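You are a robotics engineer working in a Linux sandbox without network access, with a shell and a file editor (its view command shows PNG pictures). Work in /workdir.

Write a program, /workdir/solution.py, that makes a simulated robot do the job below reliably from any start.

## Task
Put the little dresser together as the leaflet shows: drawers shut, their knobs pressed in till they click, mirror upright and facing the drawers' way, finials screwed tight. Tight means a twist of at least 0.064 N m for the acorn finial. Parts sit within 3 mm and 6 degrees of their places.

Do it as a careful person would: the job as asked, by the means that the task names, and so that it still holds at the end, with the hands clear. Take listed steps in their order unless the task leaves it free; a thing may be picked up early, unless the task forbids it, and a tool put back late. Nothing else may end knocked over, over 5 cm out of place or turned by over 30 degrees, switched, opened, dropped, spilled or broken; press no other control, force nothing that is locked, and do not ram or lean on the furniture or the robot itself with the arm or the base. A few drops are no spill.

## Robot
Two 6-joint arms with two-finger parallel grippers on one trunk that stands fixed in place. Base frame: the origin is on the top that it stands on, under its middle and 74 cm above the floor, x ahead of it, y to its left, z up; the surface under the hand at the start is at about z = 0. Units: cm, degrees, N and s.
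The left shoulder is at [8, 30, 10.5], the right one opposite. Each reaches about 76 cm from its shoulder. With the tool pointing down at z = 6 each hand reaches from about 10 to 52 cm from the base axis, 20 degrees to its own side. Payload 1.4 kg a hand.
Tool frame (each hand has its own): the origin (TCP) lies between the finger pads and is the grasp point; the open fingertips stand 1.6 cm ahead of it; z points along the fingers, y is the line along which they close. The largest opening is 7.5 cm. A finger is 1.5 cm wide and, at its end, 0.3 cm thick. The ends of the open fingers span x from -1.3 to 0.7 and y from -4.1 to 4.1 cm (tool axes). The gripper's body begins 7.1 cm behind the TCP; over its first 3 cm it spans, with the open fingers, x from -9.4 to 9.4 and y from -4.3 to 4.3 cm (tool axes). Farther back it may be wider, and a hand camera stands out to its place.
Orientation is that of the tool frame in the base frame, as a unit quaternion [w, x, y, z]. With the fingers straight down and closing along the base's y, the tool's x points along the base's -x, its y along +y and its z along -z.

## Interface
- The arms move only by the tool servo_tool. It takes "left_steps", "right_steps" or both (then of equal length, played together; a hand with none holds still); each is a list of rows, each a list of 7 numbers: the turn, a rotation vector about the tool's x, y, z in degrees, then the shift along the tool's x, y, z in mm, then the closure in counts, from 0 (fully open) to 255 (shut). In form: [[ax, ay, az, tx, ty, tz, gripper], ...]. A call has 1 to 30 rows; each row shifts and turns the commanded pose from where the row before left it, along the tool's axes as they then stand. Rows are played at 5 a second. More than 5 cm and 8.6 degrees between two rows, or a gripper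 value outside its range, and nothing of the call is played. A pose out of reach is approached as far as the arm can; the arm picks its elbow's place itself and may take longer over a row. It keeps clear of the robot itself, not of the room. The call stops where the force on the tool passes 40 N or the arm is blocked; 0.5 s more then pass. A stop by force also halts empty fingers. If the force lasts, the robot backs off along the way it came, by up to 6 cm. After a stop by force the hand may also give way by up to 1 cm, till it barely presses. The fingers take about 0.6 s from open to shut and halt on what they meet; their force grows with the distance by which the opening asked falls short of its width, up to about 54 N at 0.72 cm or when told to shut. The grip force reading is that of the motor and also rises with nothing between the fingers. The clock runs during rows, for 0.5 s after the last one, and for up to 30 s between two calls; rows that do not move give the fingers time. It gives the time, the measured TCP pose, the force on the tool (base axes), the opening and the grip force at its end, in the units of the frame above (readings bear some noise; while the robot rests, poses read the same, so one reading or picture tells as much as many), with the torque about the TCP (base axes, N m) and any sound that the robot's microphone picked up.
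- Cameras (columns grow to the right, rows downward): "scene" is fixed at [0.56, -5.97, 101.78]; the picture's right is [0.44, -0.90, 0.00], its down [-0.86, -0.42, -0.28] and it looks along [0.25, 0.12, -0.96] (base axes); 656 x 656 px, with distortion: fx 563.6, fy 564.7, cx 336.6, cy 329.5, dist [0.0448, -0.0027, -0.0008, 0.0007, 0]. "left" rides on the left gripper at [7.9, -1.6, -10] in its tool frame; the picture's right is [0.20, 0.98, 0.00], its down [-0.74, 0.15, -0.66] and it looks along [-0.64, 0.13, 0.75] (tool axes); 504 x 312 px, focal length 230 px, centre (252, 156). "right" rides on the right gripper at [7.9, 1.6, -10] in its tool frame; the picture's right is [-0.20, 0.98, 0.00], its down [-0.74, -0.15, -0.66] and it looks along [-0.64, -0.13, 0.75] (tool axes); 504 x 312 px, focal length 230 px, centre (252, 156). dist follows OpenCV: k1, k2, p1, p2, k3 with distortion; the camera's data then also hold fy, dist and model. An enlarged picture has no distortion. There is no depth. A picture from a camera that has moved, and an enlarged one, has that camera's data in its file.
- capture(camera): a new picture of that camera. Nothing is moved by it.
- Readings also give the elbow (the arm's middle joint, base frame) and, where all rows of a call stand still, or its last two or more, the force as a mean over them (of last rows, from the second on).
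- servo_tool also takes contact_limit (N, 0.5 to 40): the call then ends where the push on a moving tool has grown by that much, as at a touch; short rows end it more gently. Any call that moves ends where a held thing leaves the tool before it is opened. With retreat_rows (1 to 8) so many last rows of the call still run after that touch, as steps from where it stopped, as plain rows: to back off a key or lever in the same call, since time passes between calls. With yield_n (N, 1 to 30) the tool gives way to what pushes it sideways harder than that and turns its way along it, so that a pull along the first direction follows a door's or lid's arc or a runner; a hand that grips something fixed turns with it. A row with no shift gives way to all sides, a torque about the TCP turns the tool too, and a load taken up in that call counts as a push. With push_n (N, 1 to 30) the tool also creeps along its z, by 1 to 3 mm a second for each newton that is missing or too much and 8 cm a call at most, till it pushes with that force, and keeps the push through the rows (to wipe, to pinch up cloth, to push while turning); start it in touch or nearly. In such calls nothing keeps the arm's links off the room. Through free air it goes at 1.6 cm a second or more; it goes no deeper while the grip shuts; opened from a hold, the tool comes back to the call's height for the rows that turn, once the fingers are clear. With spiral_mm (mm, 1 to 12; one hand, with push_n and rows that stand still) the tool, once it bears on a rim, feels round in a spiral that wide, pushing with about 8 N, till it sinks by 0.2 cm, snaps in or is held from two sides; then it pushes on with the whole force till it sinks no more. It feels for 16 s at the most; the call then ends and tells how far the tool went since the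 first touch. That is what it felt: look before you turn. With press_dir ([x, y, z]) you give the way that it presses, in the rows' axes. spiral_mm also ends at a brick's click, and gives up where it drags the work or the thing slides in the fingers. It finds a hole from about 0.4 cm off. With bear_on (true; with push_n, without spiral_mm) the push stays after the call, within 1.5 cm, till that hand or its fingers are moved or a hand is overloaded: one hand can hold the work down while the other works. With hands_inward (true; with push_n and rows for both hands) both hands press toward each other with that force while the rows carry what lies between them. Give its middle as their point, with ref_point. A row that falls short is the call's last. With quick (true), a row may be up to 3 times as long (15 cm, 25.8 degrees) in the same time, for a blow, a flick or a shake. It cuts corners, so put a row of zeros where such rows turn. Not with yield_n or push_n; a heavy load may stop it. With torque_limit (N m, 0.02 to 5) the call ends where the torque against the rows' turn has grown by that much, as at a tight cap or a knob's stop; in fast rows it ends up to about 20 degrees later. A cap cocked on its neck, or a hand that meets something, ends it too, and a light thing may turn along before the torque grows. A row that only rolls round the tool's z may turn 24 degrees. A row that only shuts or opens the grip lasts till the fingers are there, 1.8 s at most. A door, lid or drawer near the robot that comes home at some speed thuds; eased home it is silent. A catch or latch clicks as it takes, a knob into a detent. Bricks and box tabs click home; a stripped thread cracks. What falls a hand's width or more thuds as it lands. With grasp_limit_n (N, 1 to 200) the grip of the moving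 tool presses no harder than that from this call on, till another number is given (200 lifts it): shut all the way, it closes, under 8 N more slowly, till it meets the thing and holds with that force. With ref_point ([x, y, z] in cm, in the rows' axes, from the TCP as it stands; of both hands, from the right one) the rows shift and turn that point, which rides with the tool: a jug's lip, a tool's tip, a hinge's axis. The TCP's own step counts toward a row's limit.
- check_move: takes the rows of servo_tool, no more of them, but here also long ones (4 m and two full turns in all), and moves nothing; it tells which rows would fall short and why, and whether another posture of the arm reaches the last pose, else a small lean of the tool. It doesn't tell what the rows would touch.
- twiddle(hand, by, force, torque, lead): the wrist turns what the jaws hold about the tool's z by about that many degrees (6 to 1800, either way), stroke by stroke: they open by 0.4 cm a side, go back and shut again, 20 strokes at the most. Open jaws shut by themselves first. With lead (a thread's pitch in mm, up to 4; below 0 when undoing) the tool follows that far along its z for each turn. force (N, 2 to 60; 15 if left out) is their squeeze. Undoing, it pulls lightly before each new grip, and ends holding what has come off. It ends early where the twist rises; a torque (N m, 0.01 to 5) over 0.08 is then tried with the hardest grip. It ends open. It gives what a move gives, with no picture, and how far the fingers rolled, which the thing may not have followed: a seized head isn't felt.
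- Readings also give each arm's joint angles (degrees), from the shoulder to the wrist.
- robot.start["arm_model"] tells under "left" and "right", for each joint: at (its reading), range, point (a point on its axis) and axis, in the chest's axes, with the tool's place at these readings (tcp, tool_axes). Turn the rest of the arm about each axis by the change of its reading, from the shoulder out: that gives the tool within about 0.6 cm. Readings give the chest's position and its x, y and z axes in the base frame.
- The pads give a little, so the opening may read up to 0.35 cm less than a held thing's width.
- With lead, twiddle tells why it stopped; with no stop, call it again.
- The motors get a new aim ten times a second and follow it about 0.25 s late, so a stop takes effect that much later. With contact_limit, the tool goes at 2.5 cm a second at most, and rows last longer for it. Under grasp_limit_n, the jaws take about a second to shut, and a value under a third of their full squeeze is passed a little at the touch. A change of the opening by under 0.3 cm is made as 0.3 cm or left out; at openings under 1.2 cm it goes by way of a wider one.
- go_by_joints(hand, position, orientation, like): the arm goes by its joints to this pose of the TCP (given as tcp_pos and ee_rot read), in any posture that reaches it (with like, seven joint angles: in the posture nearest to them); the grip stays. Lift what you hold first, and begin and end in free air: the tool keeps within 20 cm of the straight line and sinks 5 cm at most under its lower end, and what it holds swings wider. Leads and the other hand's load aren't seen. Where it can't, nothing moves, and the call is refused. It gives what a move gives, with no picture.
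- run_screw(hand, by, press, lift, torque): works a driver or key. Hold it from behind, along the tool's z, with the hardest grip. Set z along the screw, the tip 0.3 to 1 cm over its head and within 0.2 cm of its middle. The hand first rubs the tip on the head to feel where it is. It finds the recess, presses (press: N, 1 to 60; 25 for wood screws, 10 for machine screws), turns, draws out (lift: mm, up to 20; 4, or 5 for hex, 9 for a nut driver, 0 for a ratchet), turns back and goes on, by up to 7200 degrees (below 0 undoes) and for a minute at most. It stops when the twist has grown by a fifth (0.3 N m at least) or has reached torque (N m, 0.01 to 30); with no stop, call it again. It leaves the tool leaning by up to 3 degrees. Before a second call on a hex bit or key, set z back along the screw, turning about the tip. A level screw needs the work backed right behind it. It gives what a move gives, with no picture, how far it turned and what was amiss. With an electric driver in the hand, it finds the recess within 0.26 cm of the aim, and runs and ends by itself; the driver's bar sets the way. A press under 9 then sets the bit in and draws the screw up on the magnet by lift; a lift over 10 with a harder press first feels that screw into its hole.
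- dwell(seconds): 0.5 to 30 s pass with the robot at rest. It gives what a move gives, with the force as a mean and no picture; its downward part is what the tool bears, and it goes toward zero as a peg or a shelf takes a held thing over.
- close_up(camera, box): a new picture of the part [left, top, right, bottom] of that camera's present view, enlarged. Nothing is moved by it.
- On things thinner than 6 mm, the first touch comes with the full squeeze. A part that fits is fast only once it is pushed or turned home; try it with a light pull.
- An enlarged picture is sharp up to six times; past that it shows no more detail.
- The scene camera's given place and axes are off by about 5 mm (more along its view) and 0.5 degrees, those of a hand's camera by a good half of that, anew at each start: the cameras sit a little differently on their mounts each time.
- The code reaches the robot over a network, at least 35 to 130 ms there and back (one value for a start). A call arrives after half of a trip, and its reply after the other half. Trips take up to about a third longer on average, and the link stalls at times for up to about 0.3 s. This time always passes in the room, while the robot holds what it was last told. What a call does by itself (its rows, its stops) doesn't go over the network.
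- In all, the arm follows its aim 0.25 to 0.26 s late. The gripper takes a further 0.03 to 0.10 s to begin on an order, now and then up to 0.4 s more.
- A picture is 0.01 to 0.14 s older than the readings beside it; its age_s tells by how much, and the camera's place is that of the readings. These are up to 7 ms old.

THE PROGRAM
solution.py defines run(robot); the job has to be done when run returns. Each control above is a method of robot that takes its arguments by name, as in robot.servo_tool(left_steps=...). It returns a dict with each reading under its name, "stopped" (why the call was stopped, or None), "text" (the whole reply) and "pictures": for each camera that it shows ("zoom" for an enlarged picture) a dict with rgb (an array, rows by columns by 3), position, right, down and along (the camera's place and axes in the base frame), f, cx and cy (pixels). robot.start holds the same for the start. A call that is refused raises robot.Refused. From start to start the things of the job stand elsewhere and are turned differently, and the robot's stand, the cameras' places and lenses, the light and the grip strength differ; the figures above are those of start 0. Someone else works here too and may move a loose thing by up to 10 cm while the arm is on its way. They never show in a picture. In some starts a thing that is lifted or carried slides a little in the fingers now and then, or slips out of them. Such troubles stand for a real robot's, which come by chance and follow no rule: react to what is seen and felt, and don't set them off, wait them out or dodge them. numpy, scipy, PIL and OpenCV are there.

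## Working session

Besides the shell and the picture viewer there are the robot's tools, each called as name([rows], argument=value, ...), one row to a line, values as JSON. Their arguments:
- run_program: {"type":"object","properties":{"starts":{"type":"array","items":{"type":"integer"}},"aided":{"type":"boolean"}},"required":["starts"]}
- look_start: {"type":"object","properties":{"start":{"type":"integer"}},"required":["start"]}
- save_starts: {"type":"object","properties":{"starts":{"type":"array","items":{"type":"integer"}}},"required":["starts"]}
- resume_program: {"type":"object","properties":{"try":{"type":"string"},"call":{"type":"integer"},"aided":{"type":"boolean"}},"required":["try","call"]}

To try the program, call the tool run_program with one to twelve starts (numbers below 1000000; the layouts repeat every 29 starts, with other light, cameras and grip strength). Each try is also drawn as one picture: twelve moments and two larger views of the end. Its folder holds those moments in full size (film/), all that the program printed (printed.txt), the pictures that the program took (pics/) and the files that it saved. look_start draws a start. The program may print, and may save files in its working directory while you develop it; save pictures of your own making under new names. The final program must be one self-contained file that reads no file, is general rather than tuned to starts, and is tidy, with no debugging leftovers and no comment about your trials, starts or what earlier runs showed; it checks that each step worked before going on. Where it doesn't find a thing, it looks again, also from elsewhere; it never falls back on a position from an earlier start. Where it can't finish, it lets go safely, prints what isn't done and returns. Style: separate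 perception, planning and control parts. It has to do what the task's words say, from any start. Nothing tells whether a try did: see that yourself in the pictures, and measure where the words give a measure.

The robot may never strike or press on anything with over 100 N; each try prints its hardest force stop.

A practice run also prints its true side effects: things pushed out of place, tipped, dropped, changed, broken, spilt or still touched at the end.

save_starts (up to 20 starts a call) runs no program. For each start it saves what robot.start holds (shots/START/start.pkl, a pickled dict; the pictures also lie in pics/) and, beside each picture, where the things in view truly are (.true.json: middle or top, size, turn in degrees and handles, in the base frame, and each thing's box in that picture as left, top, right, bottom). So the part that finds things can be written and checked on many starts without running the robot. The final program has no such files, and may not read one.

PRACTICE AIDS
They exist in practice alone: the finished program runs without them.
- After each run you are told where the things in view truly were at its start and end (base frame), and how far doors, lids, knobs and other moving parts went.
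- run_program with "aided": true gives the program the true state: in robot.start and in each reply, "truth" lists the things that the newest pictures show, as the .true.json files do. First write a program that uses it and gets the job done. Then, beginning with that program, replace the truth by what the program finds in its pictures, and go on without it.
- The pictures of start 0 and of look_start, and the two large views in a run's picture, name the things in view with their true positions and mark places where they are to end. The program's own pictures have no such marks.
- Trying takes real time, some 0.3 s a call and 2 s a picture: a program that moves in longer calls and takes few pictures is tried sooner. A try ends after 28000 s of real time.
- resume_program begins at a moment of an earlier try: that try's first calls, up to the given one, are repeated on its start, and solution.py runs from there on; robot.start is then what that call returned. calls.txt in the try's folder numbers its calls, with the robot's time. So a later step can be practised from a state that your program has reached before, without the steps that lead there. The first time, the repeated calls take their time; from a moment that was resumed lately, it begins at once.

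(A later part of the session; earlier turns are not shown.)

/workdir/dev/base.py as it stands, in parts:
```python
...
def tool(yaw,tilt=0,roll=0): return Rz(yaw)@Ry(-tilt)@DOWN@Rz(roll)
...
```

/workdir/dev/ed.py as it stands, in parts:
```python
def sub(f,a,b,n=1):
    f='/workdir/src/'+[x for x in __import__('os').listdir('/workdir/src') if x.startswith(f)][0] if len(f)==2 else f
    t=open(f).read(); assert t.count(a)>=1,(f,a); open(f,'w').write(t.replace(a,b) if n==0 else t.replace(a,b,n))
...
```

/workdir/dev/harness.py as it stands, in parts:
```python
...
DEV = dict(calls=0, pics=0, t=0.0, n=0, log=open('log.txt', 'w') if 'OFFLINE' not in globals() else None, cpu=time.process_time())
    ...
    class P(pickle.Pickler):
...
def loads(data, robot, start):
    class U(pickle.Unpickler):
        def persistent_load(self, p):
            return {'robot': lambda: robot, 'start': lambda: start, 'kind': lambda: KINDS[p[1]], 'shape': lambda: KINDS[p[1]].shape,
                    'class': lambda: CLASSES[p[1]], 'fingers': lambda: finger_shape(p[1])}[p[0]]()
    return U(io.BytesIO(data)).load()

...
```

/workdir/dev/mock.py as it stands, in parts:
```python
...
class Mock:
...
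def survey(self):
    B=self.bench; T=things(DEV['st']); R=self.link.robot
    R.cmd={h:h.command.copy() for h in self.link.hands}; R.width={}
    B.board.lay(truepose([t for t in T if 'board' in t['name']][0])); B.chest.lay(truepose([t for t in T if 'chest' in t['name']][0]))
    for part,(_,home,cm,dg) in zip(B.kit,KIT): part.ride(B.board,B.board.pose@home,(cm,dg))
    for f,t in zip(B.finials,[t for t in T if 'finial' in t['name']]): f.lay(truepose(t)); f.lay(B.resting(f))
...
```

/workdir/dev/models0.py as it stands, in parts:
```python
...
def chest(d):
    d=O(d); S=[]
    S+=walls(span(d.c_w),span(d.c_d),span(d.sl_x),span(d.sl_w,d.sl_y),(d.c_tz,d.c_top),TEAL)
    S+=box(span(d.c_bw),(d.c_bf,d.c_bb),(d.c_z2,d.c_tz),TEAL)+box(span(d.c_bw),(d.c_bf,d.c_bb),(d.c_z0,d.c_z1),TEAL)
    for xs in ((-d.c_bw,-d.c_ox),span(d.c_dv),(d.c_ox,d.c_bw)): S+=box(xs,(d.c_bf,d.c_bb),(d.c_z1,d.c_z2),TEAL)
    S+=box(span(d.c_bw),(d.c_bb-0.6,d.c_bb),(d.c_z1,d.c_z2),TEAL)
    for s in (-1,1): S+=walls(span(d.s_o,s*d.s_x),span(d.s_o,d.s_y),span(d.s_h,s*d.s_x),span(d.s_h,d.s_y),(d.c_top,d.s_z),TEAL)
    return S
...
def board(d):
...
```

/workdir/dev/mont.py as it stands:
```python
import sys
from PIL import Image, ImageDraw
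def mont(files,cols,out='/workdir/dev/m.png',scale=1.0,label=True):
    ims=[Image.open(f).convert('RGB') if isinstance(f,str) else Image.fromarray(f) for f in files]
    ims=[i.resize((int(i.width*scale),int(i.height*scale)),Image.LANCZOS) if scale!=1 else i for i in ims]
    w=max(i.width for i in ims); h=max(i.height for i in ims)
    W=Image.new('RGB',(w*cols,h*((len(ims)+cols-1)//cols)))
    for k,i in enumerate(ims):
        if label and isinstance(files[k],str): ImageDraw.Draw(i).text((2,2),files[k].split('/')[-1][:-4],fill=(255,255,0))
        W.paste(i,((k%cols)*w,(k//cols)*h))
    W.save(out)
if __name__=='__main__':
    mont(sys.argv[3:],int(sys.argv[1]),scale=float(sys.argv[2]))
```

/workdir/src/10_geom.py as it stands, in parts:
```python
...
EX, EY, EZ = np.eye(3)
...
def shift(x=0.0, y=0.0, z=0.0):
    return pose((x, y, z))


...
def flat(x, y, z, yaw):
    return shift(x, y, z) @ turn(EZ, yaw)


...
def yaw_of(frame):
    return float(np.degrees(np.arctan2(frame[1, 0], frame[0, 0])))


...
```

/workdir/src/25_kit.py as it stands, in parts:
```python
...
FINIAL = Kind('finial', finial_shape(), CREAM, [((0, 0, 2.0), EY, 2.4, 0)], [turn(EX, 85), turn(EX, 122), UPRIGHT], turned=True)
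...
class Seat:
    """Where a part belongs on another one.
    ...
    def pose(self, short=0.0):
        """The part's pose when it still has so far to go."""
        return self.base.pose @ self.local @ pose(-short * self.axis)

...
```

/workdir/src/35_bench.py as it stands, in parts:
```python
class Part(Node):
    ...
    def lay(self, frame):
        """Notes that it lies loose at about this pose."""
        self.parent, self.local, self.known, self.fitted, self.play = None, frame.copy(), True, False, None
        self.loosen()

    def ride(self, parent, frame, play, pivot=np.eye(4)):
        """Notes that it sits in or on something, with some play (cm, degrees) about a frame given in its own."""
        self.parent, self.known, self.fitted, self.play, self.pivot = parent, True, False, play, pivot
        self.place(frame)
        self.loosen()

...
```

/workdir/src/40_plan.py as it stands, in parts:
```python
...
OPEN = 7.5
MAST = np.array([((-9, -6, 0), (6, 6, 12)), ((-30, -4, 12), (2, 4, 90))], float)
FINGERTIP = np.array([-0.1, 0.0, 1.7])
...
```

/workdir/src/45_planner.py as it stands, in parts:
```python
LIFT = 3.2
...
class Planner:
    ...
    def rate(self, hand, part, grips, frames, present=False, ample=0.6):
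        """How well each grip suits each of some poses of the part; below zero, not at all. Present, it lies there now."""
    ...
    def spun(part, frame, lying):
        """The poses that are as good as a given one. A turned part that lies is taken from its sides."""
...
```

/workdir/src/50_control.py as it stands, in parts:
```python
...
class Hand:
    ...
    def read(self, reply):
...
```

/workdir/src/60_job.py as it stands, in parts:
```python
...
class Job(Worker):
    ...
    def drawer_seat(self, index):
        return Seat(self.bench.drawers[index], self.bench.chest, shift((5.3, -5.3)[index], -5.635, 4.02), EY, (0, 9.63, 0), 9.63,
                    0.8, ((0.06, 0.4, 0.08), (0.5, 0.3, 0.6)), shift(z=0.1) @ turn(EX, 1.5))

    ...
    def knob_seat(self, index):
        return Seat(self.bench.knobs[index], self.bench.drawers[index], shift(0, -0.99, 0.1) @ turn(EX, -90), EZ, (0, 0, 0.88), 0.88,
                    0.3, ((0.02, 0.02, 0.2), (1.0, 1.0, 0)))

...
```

```bash
cd /workdir; cat src/55_skills.py src/60_job.py
```

```text
class Worker:
    """Moves that need both the eyes and the hands: going, looking, taking and putting in."""

    def __init__(self, robot):
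        self.link = Link(robot)
        self.bench = Bench(self.link)
        self.planner = Planner(self.bench)

    def travel(self, hand, goal, insist=True):
        """Goes round everything to a posture. If need be, the other arm makes way."""
        self.unbrace(hand)
        for margin, yielding in ((1.5, False), (1.5, True), (0.8, False)):
            if yielding and not (insist and not hand.other.load and self.rest(hand.other)):
                continue
            way = self.planner.room(hand).path(hand.posture, goal, margin)
            if way is not None:
                with contextlib.suppress(Blocked):
                    return hand.follow(way[1:], 0.8)
        raise Trouble(f'the {hand.side} arm found no free way')

    def rest(self, hand):
        """Draws an arm back over its own base. Tells whether it had to move."""
        self.unbrace(hand)
        if np.abs(hand.posture - REST).max() < 5:
            return False
        self.travel(hand, REST, insist=False)
        return True

    def make_way(self, hand, tools):
        """Sends the other arm to rest unless it is well clear of where a hand is to work."""
        joints = hand.kinematics.solve(np.array(tools))
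        if bead_gaps(np.concatenate(hand.body.spheres(joints, hand.gap)[:3], 1), hand.other.bulk()).min() < 4:
            self.rest(hand.other)

    def watch(self, hand, points, **wishes):
        """Takes a hand's camera to where it sees some points. Tells whether there is such a place."""
        goal = self.planner.vantage(hand, points, **wishes)
        if goal is not None and np.abs(goal - hand.posture).max() > 0.2:
            self.travel(hand, goal, insist=False)
        return goal is not None

    def look(self, hands, subjects, points=None, wide=True, doubt=1.0):
        """Measures some parts in new pictures. Tells whether all of them were seen."""
        views = [self.bench.view(hand) for hand in hands if wide]
        views += [view for view in (self.bench.close_view(hand, points) for hand in hands if points is not None) if view]
        for part in subjects:
            part.loosen(doubt)
        return bool(views) and len(self.bench.measure(views, subjects)) == len(subjects)

    def take(self, part, choice, force=30):
        """Closes a hand on a part, looking at it on the way in."""
        hand, grip = choice.hand, choice.grip
        part.place(choice.start)
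        planned = part.pose
        self.make_way(hand, [planned @ grip.tool])
        hand.set_gap(grip.width + self.planner.SPARE)
        back = self.planner.room(hand).retreat(hand.kinematics.solve(planned @ grip.tool), 3.5)
        self.travel(hand, hand.reach(pose(back) @ planned @ grip.tool))
        for first in (True, False):
            near = apply(part.pose, grip.point + 2.2 * np.array(list(itertools.product((-1, 1), repeat=3))))
            if not self.look([hand], [part], near if not first or part.kind.turned else None, first, 1.0 if first else 0.4):
                part.known = False
                raise Trouble(f'the {part.name} is not where it was')
            if first:
                hand.glide(pose(unit(back) * max(norm(back) - 1.6, 1.9)) @ part.pose @ grip.tool)
        hand.settle(part.pose @ grip.tool, tolerance=0.2, tries=2)
        hand.set_gap(0, force)
        if not -0.55 < hand.gap - grip.width < 0.3:
            self.let_go(hand, grip.width)
            raise Trouble(f'the fingers missed the {part.name}')
        held = inverse(hand.pose) @ part.pose
        axis, point = held[:3, :3] @ grip.axis, apply(held, grip.point)
        held = shift(y=-point[1]) @ turn_about(point, np.cross(axis, EY), angle_between(axis, EY)) @ held
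        part.ride(hand.node, hand.pose @ held, ((0.2, 0.08, 0.2), (1.5, 3.0, 1.5)), inverse(held))
        hand.load = part

    def let_go(self, hand, width=None, retreat=None):
        """Opens the fingers a little and draws them off whatever they held, through some poses if given."""
        part, hand.load = hand.load, None
        if part and part.parent is hand.node:
            part.lay(self.bench.resting(part))
        hand.relax()
        hand.set_gap(min((width or hand.gap + 0.2) + self.planner.SPARE, OPEN))
        hand.glide(*retreat or [pose(self.planner.room(hand).retreat(hand.posture, 2.0)) @ hand.pose], pace=0.4)

    def move(self, part, choice):
        """Takes a part and sets it down elsewhere."""
        if choice is None:
            raise Trouble(f'the {part.name} cannot be brought into reach')
        hand = choice.hand
        self.take(part, choice)
        hand.glide(shift(z=LIFT) @ hand.pose, pace=0.3)
        self.make_way(hand, [choice.end @ inverse(part.local)])
        self.travel(hand, hand.reach(shift(z=2.5) @ choice.end @ inverse(part.local)))
        if not self.look([hand], [part], part.corners):
            raise Trouble(f'the {part.name} has left the hand')
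        hand.settle(shift(z=0.5) @ choice.end @ inverse(part.local), tolerance=0.12)
        hand.glide(shift(z=-0.05) @ choice.end @ inverse(part.local), pace=0.08, free=False)
        part.lay(choice.end)
        self.let_go(hand)

    def fetch(self, seat, hands, hover, until, liking=None, grip=30):
        """Takes a part and carries it to its line, hover short of the seat, in a grip that lets it go in as far as until."""
        part = seat.part
        ends = [seat.pose(hover), seat.pose(until)]
        choice = self.planner.choose(part, ends, hands, liking=liking)
        if choice is None:
            self.move(part, self.planner.station(part, ends, hands))
            choice = self.planner.choose(part, ends, hands, liking=liking)
        if choice is None:
            raise Trouble(f'no grip suits the {part.name}')
        hand = choice.hand
        seat.local = seat.local @ inverse(seat.pose(until)) @ choice.end
        self.take(part, choice, grip)
        hand.glide(shift(z=LIFT) @ hand.pose, pace=0.3)
        self.make_way(hand, [self.tool_for(seat, short) for short in (hover, until)])
        self.travel(hand, hand.reach(self.tool_for(seat, hover)))
        return hand

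    @staticmethod
    def tool_for(seat, short):
        return seat.pose(short) @ inverse(seat.part.local)

    @staticmethod
    def swept(hand, tools, gap):
        """Spheres that fill an arm at some poses of its tool: as they lie, and as the robot reads them."""
        joints = hand.kinematics.solve(np.array(tools))
        return [np.concatenate(hand.body.spheres(postures, gap)[:parts], 1).reshape(-1, 4)
                for postures, parts in ((joints, 3), (joints - hand.offset, 2))]

    def watch_entry(self, hand, seat, until, toward):
        """Brings the other hand's camera to where it sees the part enter, from another side."""
        ahead = self.swept(hand, [self.tool_for(seat, until)], hand.gap + 1.5)
        self.watch(hand.other, seat.landmarks(), spheres=ahead, across=seat.entry - hand.camera.pose[:3, 3], toward=toward)

    def brace(self, hand, seat, spheres, force):
        """Holds the chest down behind a seat with a hand's shut fingers."""
        self.unbrace(hand)
        if hand.gap > 0.2:
            hand.set_gap(0, 15)
        goal = self.planner.brace(hand, seat, spheres)
        if goal is None:
            raise Trouble('there is no room to hold the chest down')
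        local = inverse(self.bench.chest.pose) @ hand.kinematics.forward(goal)
        self.travel(hand, hand.reach(shift(z=2.0) @ self.bench.chest.pose @ local), insist=False)
        self.look([hand], [self.bench.chest])
        hand.bracing = self.bench.chest.pose @ local
        hand.glide(hand.bracing, pace=0.12, free=False)
        hand.press(hand.bracing, -force * EZ, apply(hand.bracing, FINGERTIP))

    @staticmethod
    def unbrace(hand):
        if hand.bracing is not None:
            hand.bracing = None
            hand.relax()
            hand.glide(shift(z=2.0) @ hand.pose, pace=0.3)

    def check(self, seat, first=False):
        """Measures a part against its seat with both hands' cameras."""
        subjects = [seat.part] + [node for node in seat.base.chain() if node is not self.bench.board]
        if not self.look(self.link.hands, subjects, seat.landmarks(1.2), first, 1.0 if first else 0.5):
            raise Trouble(f'the {seat.part.name} or its seat is not where it was')

    def line_up(self, hand, seat, short, tolerance=0.1):
        """Brings a held part onto its line."""
        for _ in range(3):
            aim = seat.pose(short) @ seat.bias
            hand.settle(aim @ inverse(seat.part.local), apply(aim, seat.mouth), tolerance, 3)
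            self.check(seat)
            aim = seat.pose(short) @ seat.bias
            miss = apply(aim, seat.mouth) - apply(seat.part.pose, seat.mouth)
            if norm(np.cross(miss, seat.way_in)) < 1.3 * tolerance and norm(miss) < 0.25 and seat.part.angle_to(aim) < 2:
                break

    def enter(self, hand, seat, force):
        """Lets a held part find its opening, with a light push that sways more and more."""
        self.check(seat, first=True)
        for _ in range(5):
            self.line_up(hand, seat, seat.depth + 0.35)
            hand.glide(seat.pose(seat.depth - 0.2) @ seat.bias @ inverse(seat.part.local), pace=0.06, free=False)
            for index, sway in enumerate((0.15, 0.35, 0.6)):
                hand.press(self.tool_for(seat, seat.depth - seat.catch - 0.2), force * seat.way_in, seat.entry, sway, 14, min(index, 1))
                if seat.short() < seat.depth - seat.catch - 0.1:
                    break
            self.check(seat)
            hand.relax()
            if seat.short() < seat.depth - seat.catch:
                return
        raise Trouble(f'the {seat.part.name} would not go in')

    def leave(self, hand, seat, retreat=None):
        """Lets go of a part in its seat."""
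        seat.part.ride(seat.base, seat.pose(max(seat.short(), 0)), seat.play, pose(seat.mouth))
        self.let_go(hand, retreat=retreat)


# ======================================================================================================
# The job
# ======================================================================================================

class Job(Worker):
    def survey(self):
        bench = self.bench
        views = bench.find_board()
        if not bench.find(bench.chest, views, bench.board.middle, 14):
            raise Trouble('the chest was not found')
        for finial in bench.finials:
            bench.find(finial, views, apply(bench.board.pose, (25, -5, 0)), 24)

    def set_chest(self):
        chest = self.bench.chest
        for _ in range(6):
            route = self.planner.chest_route()
            if not route:
                return
            choice = self.planner.drag(route)
            if choice is None:
                raise Trouble('the chest cannot be reached')
            hand = choice.hand
            self.take(chest, choice, 45)
            self.make_way(hand, [frame @ choice.grip.tool for frame in choice.end[::4]])
            hand.glide(*[frame @ inverse(chest.local) for frame in choice.end], pace=0.5, free=False)
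            self.let_go(hand)
            self.look([hand], [chest], doubt=2)

    def drawer_seat(self, index):
        return Seat(self.bench.drawers[index], self.bench.chest, shift((5.3, -5.3)[index], -5.635, 4.02), EY, (0, 9.63, 0), 9.63,
                    0.8, ((0.06, 0.4, 0.08), (0.5, 0.3, 0.6)), shift(z=0.1) @ turn(EX, 1.5))

    def put_drawer(self, index):
        seat = self.drawer_seat(index)
        hand = self.fetch(seat, [self.link.left], seat.depth + 1.8, 3.0)
        grip = inverse(seat.part.local)
        lifting = [shift(z=rise) @ turn_about((0, -0.25, 2.1), EX, lean) @ grip for rise, lean in ((1.5, 5), (3.0, 15), (4.2, 25))]
        shutting = shift(0, -1.25, 1.0) @ turn(EX, 25) @ pose(axes=grip[:3, :3]) @ pose(-FINGERTIP)
        ahead = [seat.pose(3.0) @ tool for tool in [grip] + lifting] + [seat.pose() @ shutting]
        self.brace(hand.other, seat, self.swept(hand, ahead, 3.0), 14)
        self.enter(hand, seat, 1.5)
        for short in (6.0, 3.0):
            hand.glide(self.tool_for(seat, short), pace=0.15, free=False)
            if seat.short() > short + 0.5:
                hand.press(self.tool_for(seat, short), 1.5 * seat.way_in, seat.entry, 0.3, 14)
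                hand.relax()
        self.check(seat)
        if seat.short() > 5:
            raise Trouble('the drawer jams')
        seat.local = shift(z=-0.15) @ seat.local
        self.leave(hand, seat, [seat.part.pose @ tool for tool in lifting])
        self.shut_drawer(hand, seat, shutting)
        self.unbrace(hand.other)

    def shut_drawer(self, hand, seat, shutting):
        self.check(seat, first=True)
        before = seat.pose(seat.short() + 0.9) @ shutting
        above = shift(z=max(hand.pose[2, 3] - before[2, 3], 2.2)) @ before
        hand.glide(above)
        hand.set_gap(0, 15)
        hand.glide(before)
        hand.glide(seat.pose() @ shutting, pace=0.12, free=False)
        for force in (3, 7, 12):
            hand.press(seat.pose() @ shutting, force * seat.way_in, apply(seat.pose() @ shutting, FINGERTIP))
            seat.part.place(seat.pose(np.clip((seat.pose() @ shutting - hand.pose)[:3, 3] @ seat.way_in, 0, 3)))
            hand.relax()
            self.check(seat, first=True)
            if seat.short() < 0.15:
                break
        hand.glide(seat.pose(1.5) @ shutting, shift(z=2.5) @ seat.pose(1.5) @ shutting)
        if seat.short() > 0.25:
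            raise Trouble('the drawer would not shut')

    def knob_seat(self, index):
        return Seat(self.bench.knobs[index], self.bench.drawers[index], shift(0, -0.99, 0.1) @ turn(EX, -90), EZ, (0, 0, 0.88), 0.88,
                    0.3, ((0.02, 0.02, 0.2), (1.0, 1.0, 0)))

    def put_knob(self, index):
        seat = self.knob_seat(index)
        hand = self.fetch(seat, [self.link.left], seat.depth + 2.0, 0, liking=lambda tool: 2 * tool[:3, 2] @ seat.way_in, grip=54)
        self.brace(hand.other, seat, self.swept(hand, [self.tool_for(seat, 0)], 3.5), 14)
        self.enter(hand, seat, 2.0)
        self.click_in(hand, seat)
        self.leave(hand, seat)
        self.check(seat)
        self.unbrace(hand.other)

    def click_in(self, hand, seat):
        other, before = hand.other, 0
        self.link.sounds.clear()
        for force in (5, 8, 11, 14, 18, 22, 26, 30):
            holding = -max(14, 0.8 * force) * EZ - 0.5 * force * seat.way_in
            self.link.play({hand: hand.pressing(self.tool_for(seat, 0), force * seat.way_in, seat.entry, since=before / force),
                            other: other.pressing(other.bracing, holding, apply(other.bracing, FINGERTIP), since=0.9)})
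            before = force
            self.check(seat)
            log('force', force, self.link.sounds, DEV['reply']['left_force'], DEV['reply']['right_force'])
            if 'click' in self.link.sounds:
                break
        self.link.play({hand: hand.easing(), other: other.easing()})

    def steps(self):
        return [('survey', self.survey), ('chest', self.set_chest), ('drawer0', lambda: self.put_drawer(0)),
                ('drawer1', lambda: self.put_drawer(1)), ('knob0', lambda: self.put_knob(0)), ('knob1', lambda: self.put_knob(1))]
```

```bash
cd /workdir; cat dev/harness.py dev/build.py dev/mock.py dev/ed.py dev/ov.py dev/lg.sh dev/lib.py
```

```text
# ---------------------------------------------------------------- development harness
import pickle, io, base64, time, traceback, zlib
np.set_printoptions(precision=2, suppress=True, linewidth=200)
KINDS = {k.name: k for k in (BOARD, CHEST, DRAWER, KNOB, RAIL, POST, MIRROR, FINIAL)}
DEV = dict(calls=0, pics=0, t=0.0, n=0, log=open('log.txt', 'w') if 'OFFLINE' not in globals() else None, cpu=time.process_time())
CLASSES = {c.__name__: c for c in list(globals().values()) if isinstance(c, type) and c.__module__ == Job.__module__}

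def log(*a, show=False):
    s = '[%d %.0fs] ' % (DEV['calls'], DEV['t']) + ' '.join(str(x) for x in a)
    if DEV['log']: DEV['log'].write(s + '\n'); DEV['log'].flush()
    if show or DEV.get('verbose'): print(s)

def dumps(obj, job):
    ids = {id(job.link.robot): ('robot',), id(job.bench.start): ('start',)}
    for n, k in KINDS.items(): ids[id(k)] = ('kind', n); ids[id(k.shape)] = ('shape', n)
    for n, c in CLASSES.items(): ids[id(c)] = ('class', n)
    for h in job.link.hands: ids[id(h.node.shape)] = ('fingers', h.gap)
    class P(pickle.Pickler):
        def persistent_id(self, o): return ids.get(id(o))
    f = io.BytesIO(); P(f).dump(obj); return f.getvalue()

def loads(data, robot, start):
    class U(pickle.Unpickler):
        def persistent_load(self, p):
            return {'robot': lambda: robot, 'start': lambda: start, 'kind': lambda: KINDS[p[1]], 'shape': lambda: KINDS[p[1]].shape,
                    'class': lambda: CLASSES[p[1]], 'fingers': lambda: finger_shape(p[1])}[p[0]]()
    return U(io.BytesIO(data)).load()

View.__getstate__ = lambda self: {k: v for k, v in self.__dict__.items() if k not in ('rgb', 'looks')}
def around(cls, name):
    def deco(f):
        old = getattr(cls, name); setattr(cls, name, lambda self, *a, **k: f(old, self, *a, **k))
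    return deco

@around(View, '__init__')
def _(old, self, picture, *a, **k):
    old(self, picture, *a, **k); self.meta = {k: v for k, v in picture.items() if k != 'rgb'}

@around(Link, 'call')
def _(old, self, name, **k):
    r = old(self, name, **k); DEV['calls'] += 1; DEV['t'] = r.get('t', DEV['t'])
    if name in ('capture', 'close_up'):
        DEV['pics'] += 1; key = k['camera'] if name == 'capture' else 'zoom'
        r['pictures'][key]['file'] = '%03d_%s' % (DEV['calls'], key)
        cv2.imwrite('p%s.png' % r['pictures'][key]['file'], np.ascontiguousarray(r['pictures'][key]['rgb'][..., ::-1]), [cv2.IMWRITE_PNG_COMPRESSION, 1])
    else:
        DEV['reply'] = r
        extra = [l for l in str(r.get('text', '')).split('\n') if not l.startswith(('left_', 'right_', 't:', 'chest '))]
        extra = [l for l in extra if l.strip() and 'joints allow a turn' not in l]
        if extra or r.get('stopped'): log('REPLY', extra, r.get('stopped'), [a for a in r if not a.startswith(('left', 'right', 'chest')) and a not in ('t', 'text', 'stopped', 'pictures')])
    if r.get('truth'): DEV['truth'] = r['truth']
    return r

@around(Bench, 'measure')
def _(old, self, views, subjects=()):
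    job = DEV['job']
    if DEV['log'] and DEV.get('dump', True):
        DEV['n'] += 1; open('m%04d.pkl' % DEV['calls'], 'wb').write(dumps((job, views, list(subjects)), job))
    before = [n.pose for n in list(subjects) + [h.node for h in self.link.hands]]; t = time.process_time()
    r = old(self, views, subjects); fit = self.last_fit
    log('  measure', len(views), ' '.join('%s ev %.2f/%d mv %.2f/%.1f' % (p.name, *fit.evidence(p), *distance(b, p.pose)) + ('' if p in r else ' ABSENT') for p, b in zip(subjects, before)),
        'hands', ' '.join('%.2f/%.1f' % distance(b, h.pose) for b, h in zip(before[-2:], self.link.hands)), 'cpu %.1f' % (time.process_time() - t))
    return r

@around(Hand, 'aims')
def _(old, self, postures):
    slack = self.kinematics.slack(np.atleast_2d(postures))
    if slack.min() < 2.5: log('  near limit', self.side, np.atleast_2d(postures)[slack.argmin()].round(1))
    return old(self, postures)

@around(Hand, 'aim_anew')
def _(old, self, command):
    b = self.push
    try: old(self, command)
    finally: log('  AIM ANEW', self.side, b, '->', self.push)

@around(Hand, 'glide')
def _(old, self, *tools, **k):
    q = self.posture; old(self, *tools, **k); goal = self.kinematics.solve(tools[-1])
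    log('  glide', self.side, 'want', goal - q, 'left', goal - self.posture, 'err', tools[-1][:3, 3] - self.pose[:3, 3])

@around(Hand, 'press')
def _(old, self, tool, force, point, *a, **k):
    local = apply(inverse(self.pose), point); old(self, tool, force, point, *a, **k)
    log('  press', self.side, force.round(1), a, 'moved', apply(self.pose, local) - point, 'turned', np.degrees(rotvec(self.pose @ inverse(tool))).round(1))

@around(Hand, 'set_gap')
def _(old, self, gap, force=None):
    old(self, gap, force); log('  gap', self.side, gap, force, '->', self.gap, DEV['reply'].get(self.side + '_grasp_force'))

@around(Worker, 'travel')
def _(old, self, hand, goal, *a, **k):
    t = time.process_time(); old(self, hand, goal, *a, **k)
    log(' travel', hand.side, 'to', hand.pose[:3, 3], 'q', goal.round(0), 'left', goal - hand.posture, 'cpu %.1f' % (time.process_time() - t))

@around(Worker, 'take')
def _(old, self, part, choice, *a, **k):
    tool = choice.start @ choice.grip.tool
    log('take', part.name, choice.hand.side, 'z', tool[:3, 2], 'x', tool[:3, 0], 'depth', apply(inverse(choice.grip.tool), choice.grip.point)[2].round(2), 'score %.2f' % choice.score)
    return old(self, part, choice, *a, **k)

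@around(Worker, 'check')
def _(old, self, seat, *a, **k):
    try: return old(self, seat, *a, **k)
    finally: log(' check', seat.part.name, 'in %.2f' % (seat.depth - seat.short()), 'aside', seat.base.pose[:3, :3].T @ seat.aside(), 'turn', np.degrees(difference(seat.pose(), seat.part.pose)[3:]).round(1))

def run(robot):
    if globals().get('RESUME'):
        job, first, DEV['t'], start = loads(zlib.decompress(base64.b64decode(RESUME)), robot, None)
        job.bench.start = {k: dict(v, rgb=np.zeros(v['shape'], np.uint8)) for k, v in start.items()}
        DEV['calls'] = RESUME_CALL
    else:
        job, first = Job(robot), 0
    DEV['job'] = job
    start = {k: dict({a: b for a, b in v.items() if a != 'rgb'}, shape=v['rgb'].shape) for k, v in job.bench.start.items()}
    for k, v in job.bench.start.items(): v['file'] = '000_' + k
    wall = time.time()
    for index, (name, step) in list(enumerate(job.steps()))[first:]:
        if DEV['log']: open('state_%s_%d.pkl' % (name, DEV['calls']), 'wb').write(dumps((job, index, DEV['t'], start), job))
        log('==', name)
        try: job.attempt(name, step) if hasattr(job, 'attempt') else step()
        except Exception as e:
            log('FAILED', name, repr(e), show=True); log(traceback.format_exc(), show=not isinstance(e, Trouble)); break
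        if name == globals().get('LAST'):
            if DEV['log']: open('state_end_%d.pkl' % DEV['calls'], 'wb').write(dumps((job, index + 1, DEV['t'], start), job))
            break
    log('end pics', DEV['pics'], 'cpu %.0f' % (time.process_time() - DEV['cpu']), 'wall %.0f' % (time.time() - wall), show=True)
import sys,glob,base64,zlib,re
# usage: build.py final | [last=STEP] [resume=runs/X/state_name_call.pkl] [extra.py ...]
t=''.join(open(f).read() for f in sorted(glob.glob('/workdir/src/*.py')))
if 'final' not in sys.argv:
    t+=open('/workdir/dev/harness.py').read()
    for a in sys.argv[1:]:
        if a.startswith('last='): t+='\nLAST=%r\n'%a[5:]
        elif a.startswith('resume='):
            f=glob.glob(a[7:]+'*')[0]; c=int(re.findall(r'(\d+)\.pkl',f)[0]); print(f,'call',c)
            t+='\nRESUME=%r\nRESUME_CALL=%d\n'%(base64.b64encode(zlib.compress(open(f,'rb').read())).decode(),c)
        else: t+='\n'+open(a).read()
open('/workdir/solution.py','w').write(t.rstrip('\n')+'\n'); compile(t,'solution.py','exec')
from lib import *
# belief is truth: checks planning only
class Mock:
    class Refused(Exception): pass
    def __init__(s,st): s.start=pickle.load(open(f'/workdir/shots/{st}/start.pkl','rb')); s.t=0
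    def servo_tool(s,**k):
        r={'stopped':None}; job=DEV['job']; n=0
        for h in job.link.hands:
            rows=k.get(h.side+'_steps')
            if rows:
                n=len(rows); assert n<=30
                for row in rows:
                    assert norm(row[:3])<=8.6 and norm(row[3:6])<=50,row
                    s.cmd[h]=displaced(s.cmd[h],np.r_[np.array(row[3:6])/10,np.radians(row[:3])])
                q=h.kinematics.solve(s.cmd[h]); a=np.zeros(7); a[JOINTS]=q*h.kinematics.signs+SQUARE
                r[h.side+'_joint angles']=a; g=7.5*(1-rows[-1][6]/255)
                r[h.side+'_finger_gap']=max(g,s.width.get(h,0)-0.1)
                if g>s.width.get(h,0)+0.3 and h.gap<g-0.3: s.width[h]=0
        s.t+=n*0.2+0.6; r['t']=s.t; r.update(left_force=0,right_force=0,text=''); job.link.sounds.append('click'); return r
Hand.bending=lambda self,*a: np.zeros(6)
Leads.lead=lambda self,w: 0*self.values[:,1]*w
Worker.look=lambda self,hands,subjects,*a,**k: DEV.__setitem__('pics',DEV['pics']+len(hands)) or True
_take=Worker.take
def take(self,part,choice,*a,**k):
    R=self.link.robot; sg=Hand.set_gap
    def set_gap(h,gap,force=None):
        if gap==0: R.width[h]=choice.grip.width
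        sg(h,gap,force)
    Hand.set_gap=set_gap
    try: return _take(self,part,choice,*a,**k)
    finally: Hand.set_gap=sg
Worker.take=take
_follow=Hand.follow
def follow(self,way,pace=1.0,free=True):
    P=DEV['job'].planner; room=P.room(self); B=P.bench
    room.obstacles=room.obstacles[:2]; g=room.clearance(paced(self.kinematics,np.vstack([self.posture,way]),1.0))
    if g.min()<0.4:
        import inspect; log('TIGHT',self.side,g.min().round(1),[f.function for f in inspect.stack()[1:9] if f.function not in ('_','<lambda>','glide','run','<module>')],show=True)
    return _follow(self,way,pace,free)
Hand.follow=follow
def survey(self):
    B=self.bench; T=things(DEV['st']); R=self.link.robot
    R.cmd={h:h.command.copy() for h in self.link.hands}; R.width={}
    B.board.lay(truepose([t for t in T if 'board' in t['name']][0])); B.chest.lay(truepose([t for t in T if 'chest' in t['name']][0]))
    for part,(_,home,cm,dg) in zip(B.kit,KIT): part.ride(B.board,B.board.pose@home,(cm,dg))
    for f,t in zip(B.finials,[t for t in T if 'finial' in t['name']]): f.lay(truepose(t)); f.lay(B.resting(f))
Job.survey=survey
if __name__=='__main__':
    DEV['verbose']='-v' in sys.argv
    for a in sys.argv[1:]:
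        if a.endswith('.py'): exec(open(a).read())
    for st in [int(a) for a in sys.argv[1:] if a.isdigit()] or range(20):
        DEV.update(st=st,calls=0,pics=0,t=0,cpu=time.process_time()); print(st,end=' '); run(Mock(st))
def sub(f,a,b,n=1):
    f='/workdir/src/'+[x for x in __import__('os').listdir('/workdir/src') if x.startswith(f)][0] if len(f)==2 else f
    t=open(f).read(); assert t.count(a)>=1,(f,a); open(f,'w').write(t.replace(a,b) if n==0 else t.replace(a,b,n))
def cut(f,a,b,new):
    f='/workdir/src/'+[x for x in __import__('os').listdir('/workdir/src') if x.startswith(f)][0] if len(f)==2 else f
    t=open(f).read(); i=t.index(a); j=t.index(b,i) if b else len(t); open(f,'w').write(t[:i]+new+t[j:])
from lib import *
# ov.py RUN CALL[,CALL..] [up] [cols] [raw]
DEV['verbose']=True
ims=[]; up=float(sys.argv[3]) if len(sys.argv)>3 else 1
for c in sys.argv[2].split(','):
    job,views,subs=load_measure(sys.argv[1],int(c)); B=job.bench
    B.measure(views,subs)
    for v in views:
        im=cv2.resize(v.rgb,None,fx=up,fy=up,interpolation=cv2.INTER_CUBIC)
        if 'raw' not in sys.argv: im=draw(v,B.known(),B.scene(),up,im)
        cv2.putText(im,v.meta['file'],(3,12),0,0.45,(0,255,255)); ims.append(im)
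mont(ims,int(sys.argv[4]) if len(sys.argv)>4 else 2,'/workdir/dev/m.png')
#!/bin/bash
# lg.sh RUN FROMCALL TOCALL [grep -v pattern]
awk -v a=$2 -v b=$3 '/^\[/{n=substr($1,2)+0; if(n>=a&&n<=b)print}' /workdir/runs/$1/log.txt | grep -v "${4:-zzzz}" | sed 's/  */ /g; s/\[ /[/g; s/ \]/]/g' | cut -c1-${5:-190}
import sys,pickle,json,time,os,glob
sys.path.insert(0,'/workdir/dev')
for _f in sorted(glob.glob('/workdir/src/*.py')): exec(compile(open(_f).read(),_f,'exec'))
OFFLINE=True
exec(compile(open('/workdir/dev/harness.py').read(),'/workdir/dev/harness.py','exec'))
from mont import mont
np.set_printoptions(precision=2,suppress=True,linewidth=200)
def campose(p):
    R=Rotation.from_matrix(np.c_[p['right'],p['down'],p['along']]).as_matrix(); return pose(p['position'],R)
def draw(view,nodes,scene,up=1,im=None):
    im=cv2.resize(view.rgb,None,fx=up,fy=up,interpolation=cv2.INTER_CUBIC) if im is None else im
    for n in nodes:
        o=Outline(view,n,scene,spacing=6/up,most=3000)
        if len(o.points)==0: continue
        for u in o.in_picture()[0]:
            x,y=np.round((u+0.5)*up-0.5).astype(int); im[y,x]=(255,255,0) if im[y,x].mean()<150 else (255,0,0)
    return im
MAKE={'little teal chest':'chest','little drawer':'drawer','scalloped rail':'rail','mirror post':'post','arched mirror':'mirror','brass drawer knob':'knob','acorn finial':'finial','dresser project board':'board'}
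def truepose(t):
    k=MAKE[t['name']]; c=np.array(t['centre'],float); F=flat(*c,t['yaw'])
    if k=='board': return F@shift(z=-1.4)
    if k=='chest': return F@shift(z=-4.3)
    if k=='drawer': return F@turn(EX,-1.8)@shift(y=-4.3)
    if k=='rail': return F@shift(z=-1.75)
    if k=='post': return F@shift(-0.5,0,-7.75)
    if k=='mirror': return F@shift(z=-7.2)
    if k=='knob': return F@turn(EX,-90)@shift(z=0.7)
    if k=='finial': return F@turn(EX,t['tilt'])@shift(z=-1.7)
def things(start):
    out=[]
    for c in ('scene','left','right'):
        for t in json.load(open(f'/workdir/shots/{start}/pics/000_{c}.true.json'))['things']:
            if t['name'] in MAKE and not any(t['centre']==o['centre'] and t['name']==o['name'] for o in out): out.append(t)
    return out
def why(room,q):
    arm,gr,fi,tools=room.body.spheres(np.atleast_2d(q),room.gap)
    for nm,s in (('arm',arm[:,3:]),('gripper',gr),('fingers',fi)):
        g=[round(float(box_gaps(s,[o])[0]),1) for o in room.obstacles]; print(nm,g,'other',bead_gaps(s,room.others).round(1),'self',bead_gaps(s,arm[:,:9]).round(1))
from PIL import Image
def load_measure(run,call):
    run=run if '/' in run else '/workdir/runs/'+run
    job,views,subjects=loads(open(f'{run}/m{call:04d}.pkl','rb').read(),None,None); DEV['job']=job
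    for v in views:
        m=dict(v.meta); m['rgb']=np.array(Image.open(f"{run}/pics/{m['file']}.png" if m['file'].startswith('000') else f"{run}/p{m['file']}.png").convert('RGB')); size=v.size
        View.__init__(v,m,v.camera,v.screens); v.meta=m
    return job,views,subjects
```

View /workdir/start0/pics/000_scene.png

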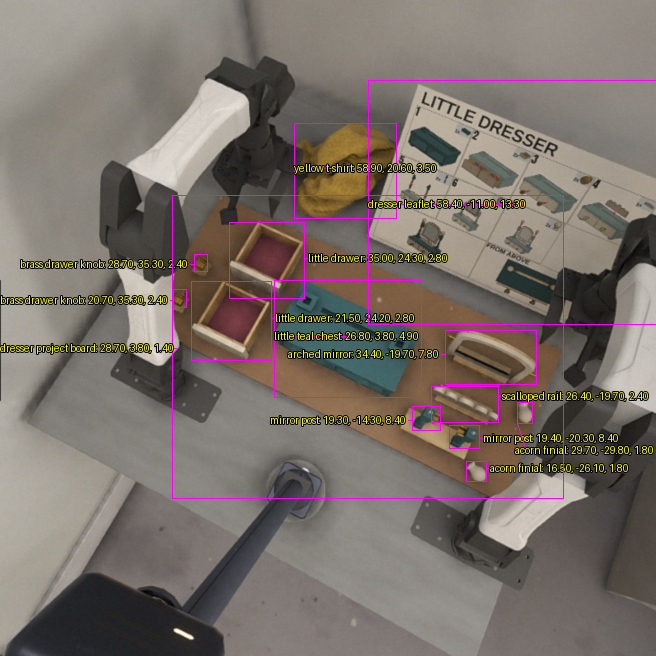

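```bash
cd /workdir/dev; python3 - <<'E'
from ed import *
sub('40',"MAST = np.array([((-9, -6, 0), (6, 6, 12)), ((-30, -4, 12), (2, 4, 90))], float)","MAST = np.array([((-9, -5.5, 0), (5.3, 5.5, 12)), ((-30, -3, 12), (0.5, 3, 90))], float)")
E
time python3 mock.py 0 5 9 13 17 19 2>&1 | grep -v "TIGHT.* 0.3 " | cut -c1-200
```

```text
0 [17 33s] TIGHT right -0.2 ['travel', 'brace', 'put_drawer']
[69 152s] TIGHT left 0.2 ['travel', 'take', 'take', 'fetch']
[109 248s] TIGHT left 0.2 ['travel', 'take', 'take', 'fetch']
[132 304s] end pics 62 cpu 5 wall 5
5 [119 276s] TIGHT left 0.0 ['settle', 'line_up', 'enter', 'put_knob']
[131 296s] end pics 62 cpu 6 wall 6
9 [79 194s] TIGHT left 0.2 ['travel', 'fetch', 'put_knob']
[132 304s] end pics 62 cpu 5 wall 5
13 [18 38s] TIGHT right 0.1 ['travel', 'brace', 'put_drawer']
[131 302s] end pics 62 cpu 5 wall 5
17 [18 38s] TIGHT right -0.1 ['travel', 'brace', 'put_drawer']
[81 199s] TIGHT left 0.2 ['settle', 'line_up', 'enter', 'put_knob']
[118 278s] TIGHT left 0.1 ['settle', 'line_up', 'enter', 'put_knob']
[130 298s] end pics 62 cpu 5 wall 5
19 [132 294s] end pics 62 cpu 5 wall 5
real	0m31.345s
user	0m30.303s
sys	0m1.190s
```

```bash
cd /workdir; ls runs/019_start0/state* runs/019_start5/state*; python3 dev/build.py last=knob0 resume=runs/019_start0/state_knob0
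```

```text
runs/019_start0/state_chest_0.pkl
runs/019_start0/state_drawer0_12.pkl
runs/019_start0/state_drawer1_65.pkl
runs/019_start0/state_knob0_116.pkl
runs/019_start0/state_survey_0.pkl
runs/019_start5/state_chest_0.pkl
runs/019_start5/state_drawer0_13.pkl
runs/019_start5/state_drawer1_81.pkl
runs/019_start5/state_knob0_134.pkl
runs/019_start5/state_survey_0.pkl
runs/019_start0/state_knob0_116.pkl call 116
```

resume_program(try="019_start0", call=116)

```text
start 0: the program ran to its end; ended at 197 s after 0 calls; force stops 0; side effects: none; picture: runs/021_start0/film.png
truly, at the start (base frame, cm): little teal chest middle [26.8, 3.8, 4.9], turned -90.0 degrees; little drawer middle [21.5, 24.2, 2.8], turned -90.0 degrees; little drawer middle [35.0, 24.3, 2.8], turned -90.0 degrees; scalloped rail middle [26.4, -19.7, 2.4], turned -90.0 degrees; mirror post middle [19.3, -14.3, 8.4], turned -90.0 degrees; mirror post middle [19.4, -20.3, 8.4], turned 90.0 degrees; arched mirror middle [34.4, -19.7, 7.8], turned -90.0 degrees; brass drawer knob middle [20.7, 35.3, 2.4], turned -90.0 degrees; brass drawer knob middle [28.7, 35.3, 2.4], turned -90.0 degrees; acorn finial middle [16.5, -26.1, 1.8], turned 158.0 degrees; acorn finial middle [29.7, -29.8, 1.8], turned 124.0 degrees; yellow t-shirt middle [58.9, 20.6, 3.5], its own corners (two of the hem, then the upper outer ends) [[61.3, 14.6, 0.1], [56.6, 19.7, 0.1], [60.0, 31.2, 0.1], [62.8, 23.0, 0.1]], the middle of its top edge [61.0, 22.2, 7.7], 17% lying open; dresser leaflet middle [58.4, -11.0, 13.3], turned -90.0 degrees; dresser project board middle [28.7, 3.8, 1.4], turned -90.0 degrees
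truly, at the end (base frame, cm): little teal chest middle [32.9, 3.8, 4.9], turned -90.0 degrees; little drawer middle [31.5, -1.5, 4.6], turned -90.0 degrees; little drawer middle [31.6, 9.1, 4.6], turned -90.0 degrees; scalloped rail middle [26.4, -19.7, 2.4], turned -90.0 degrees; mirror post middle [19.3, -14.3, 8.4], turned -90.0 degrees; arched mirror middle [34.4, -19.7, 7.8], turned -90.0 degrees; brass drawer knob middle [20.7, 35.3, 2.4], turned -90.0 degrees; brass drawer knob middle [28.7, 35.3, 2.4], turned -90.0 degrees; acorn finial middle [29.7, -29.8, 1.8], turned 124.0 degrees; dresser project board middle [28.7, 3.8, 1.4], turned -90.0 degrees; yellow t-shirt middle [58.9, 20.6, 3.5], its own corners (two of the hem, then the upper outer ends) [[61.3, 14.6, 0.1], [56.6, 19.7, 0.1], [60.0, 31.2, 0.1], [62.8, 23.0, 0.1]], the middle of its top edge [61.0, 22.2, 7.7], 17% lying open; dresser leaflet middle [58.4, -11.0, 13.3], turned -90.0 degrees
[116 197s] FAILED knob0 Trouble('the knob cannot be brought into reach')
[116 197s] end pics 0 cpu 0 wall 0
```

```bash
cd /workdir/dev; cat > t19.py <<'E'
from lib import *
job,idx,t,start=loads(open('/workdir/runs/019_start0/state_knob0_116.pkl','rb').read(),None,None); DEV['job']=job
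B=job.bench; P=job.planner; h=job.link.left
print('chest',B.chest.pose[:3,3],'offset',h.offset)
seat=job.knob_seat(0); part=seat.part
for name,fr,pres in (('take',P.spun(part,part.pose,True),True),('lift',[shift(z=LIFT)@f for f in P.spun(part,part.pose,True)],False),('hover',P.spun(part,seat.pose(2.88),False),False),('h1.5',P.spun(part,seat.pose(1.5),False),False),('end',P.spun(part,seat.pose(0),False),False)):
    r=P.rate(h,part,part.kind.grips,fr,pres)
    ok=r.max(1).reshape(72,4)>0
    print(name,[ (5*i,''.join('x' if o else '.' for o in ok[i])) for i in range(72) if ok[i].any()])
E
python3 t19.py
```

```text
chest [32.11  4.13  0.6 ] offset [-1.82 -1.31  1.34  1.    1.83  4.46]
take [(225, '..xx'), (230, '..xx'), (235, '..xx'), (240, '..xx'), (245, '..xx'), (250, '..xx'), (255, '..xx'), (260, '..xx'), (265, '..xx'), (270, '.xxx'), (275, '..xx'), (280, '..xx'), (285, '..xx')]
lift [(205, 'xxxx'), (210, 'xxxx'), (215, 'xxxx'), (220, 'xxxx'), (225, 'xxxx'), (230, 'xxxx'), (235, 'xxxx'), (240, 'xxxx'), (245, 'xxxx'), (250, 'xxxx'), (255, 'xxxx'), (260, 'xxxx'), (265, 'xxxx'), (270, 'xxxx'), (275, 'xxxx'), (280, 'xxxx'), (285, 'xxxx'), (290, 'xxxx'), (295, 'xxxx')]
hover [(85, '.xxx'), (90, 'xxxx'), (95, 'xxxx'), (100, 'xxxx'), (105, 'xxxx'), (110, 'xxxx'), (115, 'xxxx'), (120, 'xxxx'), (125, 'xxxx'), (240, 'x...'), (245, 'xxxx'), (250, 'xxxx'), (255, 'xxxx'), (260, 'xxxx'), (265, 'xxxx'), (270, '.xxx')]
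h1.5 [(90, '..xx'), (95, 'xxxx'), (100, 'xxxx'), (105, 'xxxx'), (110, 'xxxx'), (115, 'xxxx'), (120, 'xxxx'), (125, 'xxxx'), (130, 'xxxx'), (205, 'xxx.'), (210, 'xx..'), (215, 'xx..'), (220, 'xx..'), (225, 'xx..'), (230, 'xxxx'), (235, 'xxxx'), (240, 'xxxx'), (245, 'xxxx'), (250, 'xxxx'), (255, 'xxxx'), (260, 'xxxx'), (265, '..xx')]
end [(95, '...x'), (100, 'xxxx'), (105, 'xxxx'), (110, 'xxxx'), (115, 'xxxx'), (120, 'xxxx'), (125, 'xxxx'), (130, 'xxxx'), (200, 'xxx.'), (205, 'xxxx'), (210, 'xxxx'), (215, 'xxxx'), (220, 'xxxx'), (225, 'xxxx'), (230, '.xxx'), (235, '.xxx'), (240, '...x')]
```

```bash
cd /workdir/dev; cat > t20.py <<'E'
from mock import *
st=int(sys.argv[1]); DEV['st']=st
job=Job(Mock(st)); DEV['job']=job; job.survey(); B=job.bench; P=job.planner; L,R=job.link.hands
print('board',B.board.pose[:3,3],yaw_of(B.board.pose))
def seats():
    yield 'dr0',job.drawer_seat(0),11.4,3.0
    yield 'dr1',job.drawer_seat(1),11.4,3.0
    yield 'kn0',job.knob_seat(0),2.4,0
    yield 'kn1',job.knob_seat(1),2.4,0
    yield 'rail',Seat(B.rail,B.chest,shift(0,2.07,6.6),-EZ,(0,0,0),0.8,0.3,None),2.8,0
    yield 'p0',Seat(B.posts[0],B.chest,flat(-8.8,2.07,6.6,0),-EZ,(0,0,0),2.0,0.5,None),3.8,0
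    yield 'p1',Seat(B.posts[1],B.chest,flat(8.8,2.07,6.6,180),-EZ,(0,0,0),2.0,0.5,None),3.8,0
    yield 'mir',Seat(B.mirror,B.chest,shift(0,2.11,10.58),-EZ,(0,-0.04,7.52),2.95,0.5,None),4.8,0
    yield 'f0',Seat(B.finials[0],B.posts[0],shift(z=14.45),-EZ,(0,0,0),1.05,0.2,None),3,0.8
    yield 'f1',Seat(B.finials[1],B.posts[1],shift(z=14.45),-EZ,(0,0,0),1.05,0.2,None),3,0.8
saved=[(p,p.parent,p.local.copy()) for p in B.parts]
def count(h,seat,hover,until):
    part=seat.part; G=part.kind.grips
    if part.kind is not FINIAL:
        starts=P.spun(part,part.pose,True)
        t=P.rate(h,part,G,starts,True); u=np.flatnonzero(t.max(1)>0); G=[G[i] for i in u]
        if not G: return 0
        t=np.minimum(t[u],P.rate(h,part,G,[shift(z=LIFT)@f for f in starts])); G=[g for g,a in zip(G,t) if a.max()>0]
        if not G: return 0
    r=np.min([P.rate(h,part,G,P.spun(part,seat.pose(s),False)) for s in (hover,until)],0)
    ok=r.max(1)>0
    return len({tuple(np.round(g.tool[:3,:3].ravel(),3)) for g,o in zip(G,ok) if o})
by=B.board.pose[1,3]
for x,dy,yaw in eval(sys.argv[2]):
    for p,a,l in saved: p.parent,p.local=a,l.copy()
    B.chest.lay(flat(x,by+dy,0.6,-90+yaw)); out=[]
    for name,seat,hover,until in seats():
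        hs=[L] if name[:2] in ('dr','kn') else [R] if name[0]!='f' else [L,R]
        out.append(name+':'+'/'.join('%2d'%count(h,seat,hover,until) for h in hs))
        seat.part.ride(seat.base,seat.pose(),(0.1,0.1))
    print('%4.1f %4.1f %3d '%(x,by+dy,yaw),' '.join(out),flush=True)
E
(python3 t20.py 0 "[(x,0,yaw) for yaw in (0,-10,-20) for x in (32,34,36,38)]" > /tmp/a.txt &  python3 t20.py 17 "[(x,0,yaw) for yaw in (0,-10,-20) for x in (32,34,36,38)]" > /tmp/b.txt; wait); cat /tmp/a.txt /tmp/b.txt
```

```text
board [28.7  3.8  0. ] -90.0
32.0  3.8   0  dr0:12 dr1:13 kn0: 0 kn1: 0 rail: 8 p0: 3 p1: 3 mir: 3 f0:22/ 6 f1:14/21
34.0  3.8   0  dr0:11 dr1:13 kn0: 4 kn1: 0 rail: 7 p0: 2 p1: 3 mir: 3 f0:22/ 6 f1:15/22
36.0  3.8   0  dr0:10 dr1:13 kn0: 4 kn1: 0 rail: 7 p0: 1 p1: 2 mir: 2 f0:22/ 7 f1:16/20
38.0  3.8   0  dr0:10 dr1:13 kn0: 4 kn1: 0 rail: 8 p0: 1 p1: 1 mir: 2 f0:21/ 7 f1:16/18
32.0  3.8 -10  dr0:13 dr1:12 kn0: 0 kn1: 0 rail:10 p0: 3 p1: 4 mir: 4 f0:23/ 6 f1:18/22
34.0  3.8 -10  dr0:13 dr1:14 kn0: 4 kn1: 0 rail: 9 p0: 2 p1: 4 mir: 4 f0:23/ 6 f1:17/21
36.0  3.8 -10  dr0:12 dr1:14 kn0: 4 kn1: 0 rail: 7 p0: 2 p1: 3 mir: 3 f0:23/ 5 f1:13/22
38.0  3.8 -10  dr0:12 dr1:16 kn0: 4 kn1: 0 rail: 7 p0: 1 p1: 3 mir: 3 f0:22/ 5 f1:15/21
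32.0  3.8 -20  dr0:13 dr1:17 kn0: 4 kn1: 0 rail:10 p0: 3 p1: 5 mir: 5 f0:24/ 6 f1:19/23
34.0  3.8 -20  dr0:14 dr1:18 kn0: 4 kn1: 0 rail: 9 p0: 2 p1: 4 mir: 4 f0:22/ 5 f1:18/22
36.0  3.8 -20  dr0:13 dr1:20 kn0: 4 kn1: 0 rail: 9 p0: 2 p1: 4 mir: 4 f0:19/ 5 f1:18/23
38.0  3.8 -20  dr0:13 dr1:23 kn0: 4 kn1: 0 rail: 7 p0: 1 p1: 4 mir: 4 f0:18/ 5 f1:17/22
board [30.5 -1.3  0. ] -91.0
32.0 -1.3   0  dr0:13 dr1:13 kn0: 5 kn1: 0 rail:10 p0: 4 p1: 0 mir: 0 f0:22/ 7 f1: 7/23
34.0 -1.3   0  dr0:13 dr1:13 kn0: 5 kn1: 0 rail: 8 p0: 3 p1: 0 mir: 0 f0:22/13 f1: 9/23
36.0 -1.3   0  dr0:12 dr1:13 kn0: 5 kn1: 0 rail: 7 p0: 3 p1: 0 mir: 0 f0:21/14 f1: 9/22
38.0 -1.3   0  dr0:12 dr1:13 kn0: 5 kn1: 0 rail: 8 p0: 2 p1: 0 mir: 0 f0:21/14 f1:11/22
32.0 -1.3 -10  dr0:14 dr1:13 kn0: 0 kn1: 0 rail:10 p0: 4 p1: 0 mir: 0 f0:22/ 7 f1:16/23
34.0 -1.3 -10  dr0:14 dr1:12 kn0: 5 kn1: 0 rail: 9 p0: 4 p1: 0 mir: 0 f0:21/ 7 f1:15/22
36.0 -1.3 -10  dr0:13 dr1:13 kn0: 5 kn1: 0 rail: 9 p0: 3 p1: 0 mir: 0 f0:22/ 6 f1:13/21
38.0 -1.3 -10  dr0:13 dr1:12 kn0: 5 kn1: 0 rail: 7 p0: 2 p1: 0 mir: 0 f0:21/ 6 f1:11/21
32.0 -1.3 -20  dr0:14 dr1:15 kn0: 0 kn1: 0 rail:10 p0: 4 p1: 0 mir: 0 f0:22/ 7 f1:14/23
34.0 -1.3 -20  dr0:14 dr1:16 kn0: 5 kn1: 0 rail: 9 p0: 4 p1: 0 mir: 0 f0:22/ 7 f1:15/23
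36.0 -1.3 -20  dr0:14 dr1:17 kn0: 5 kn1: 0 rail: 9 p0: 3 p1: 0 mir: 0 f0:20/ 6 f1:15/22
38.0 -1.3 -20  dr0:14 dr1:19 kn0: 5 kn1: 0 rail: 9 p0: 3 p1: 0 mir: 0 f0:19/ 6 f1:13/22
```

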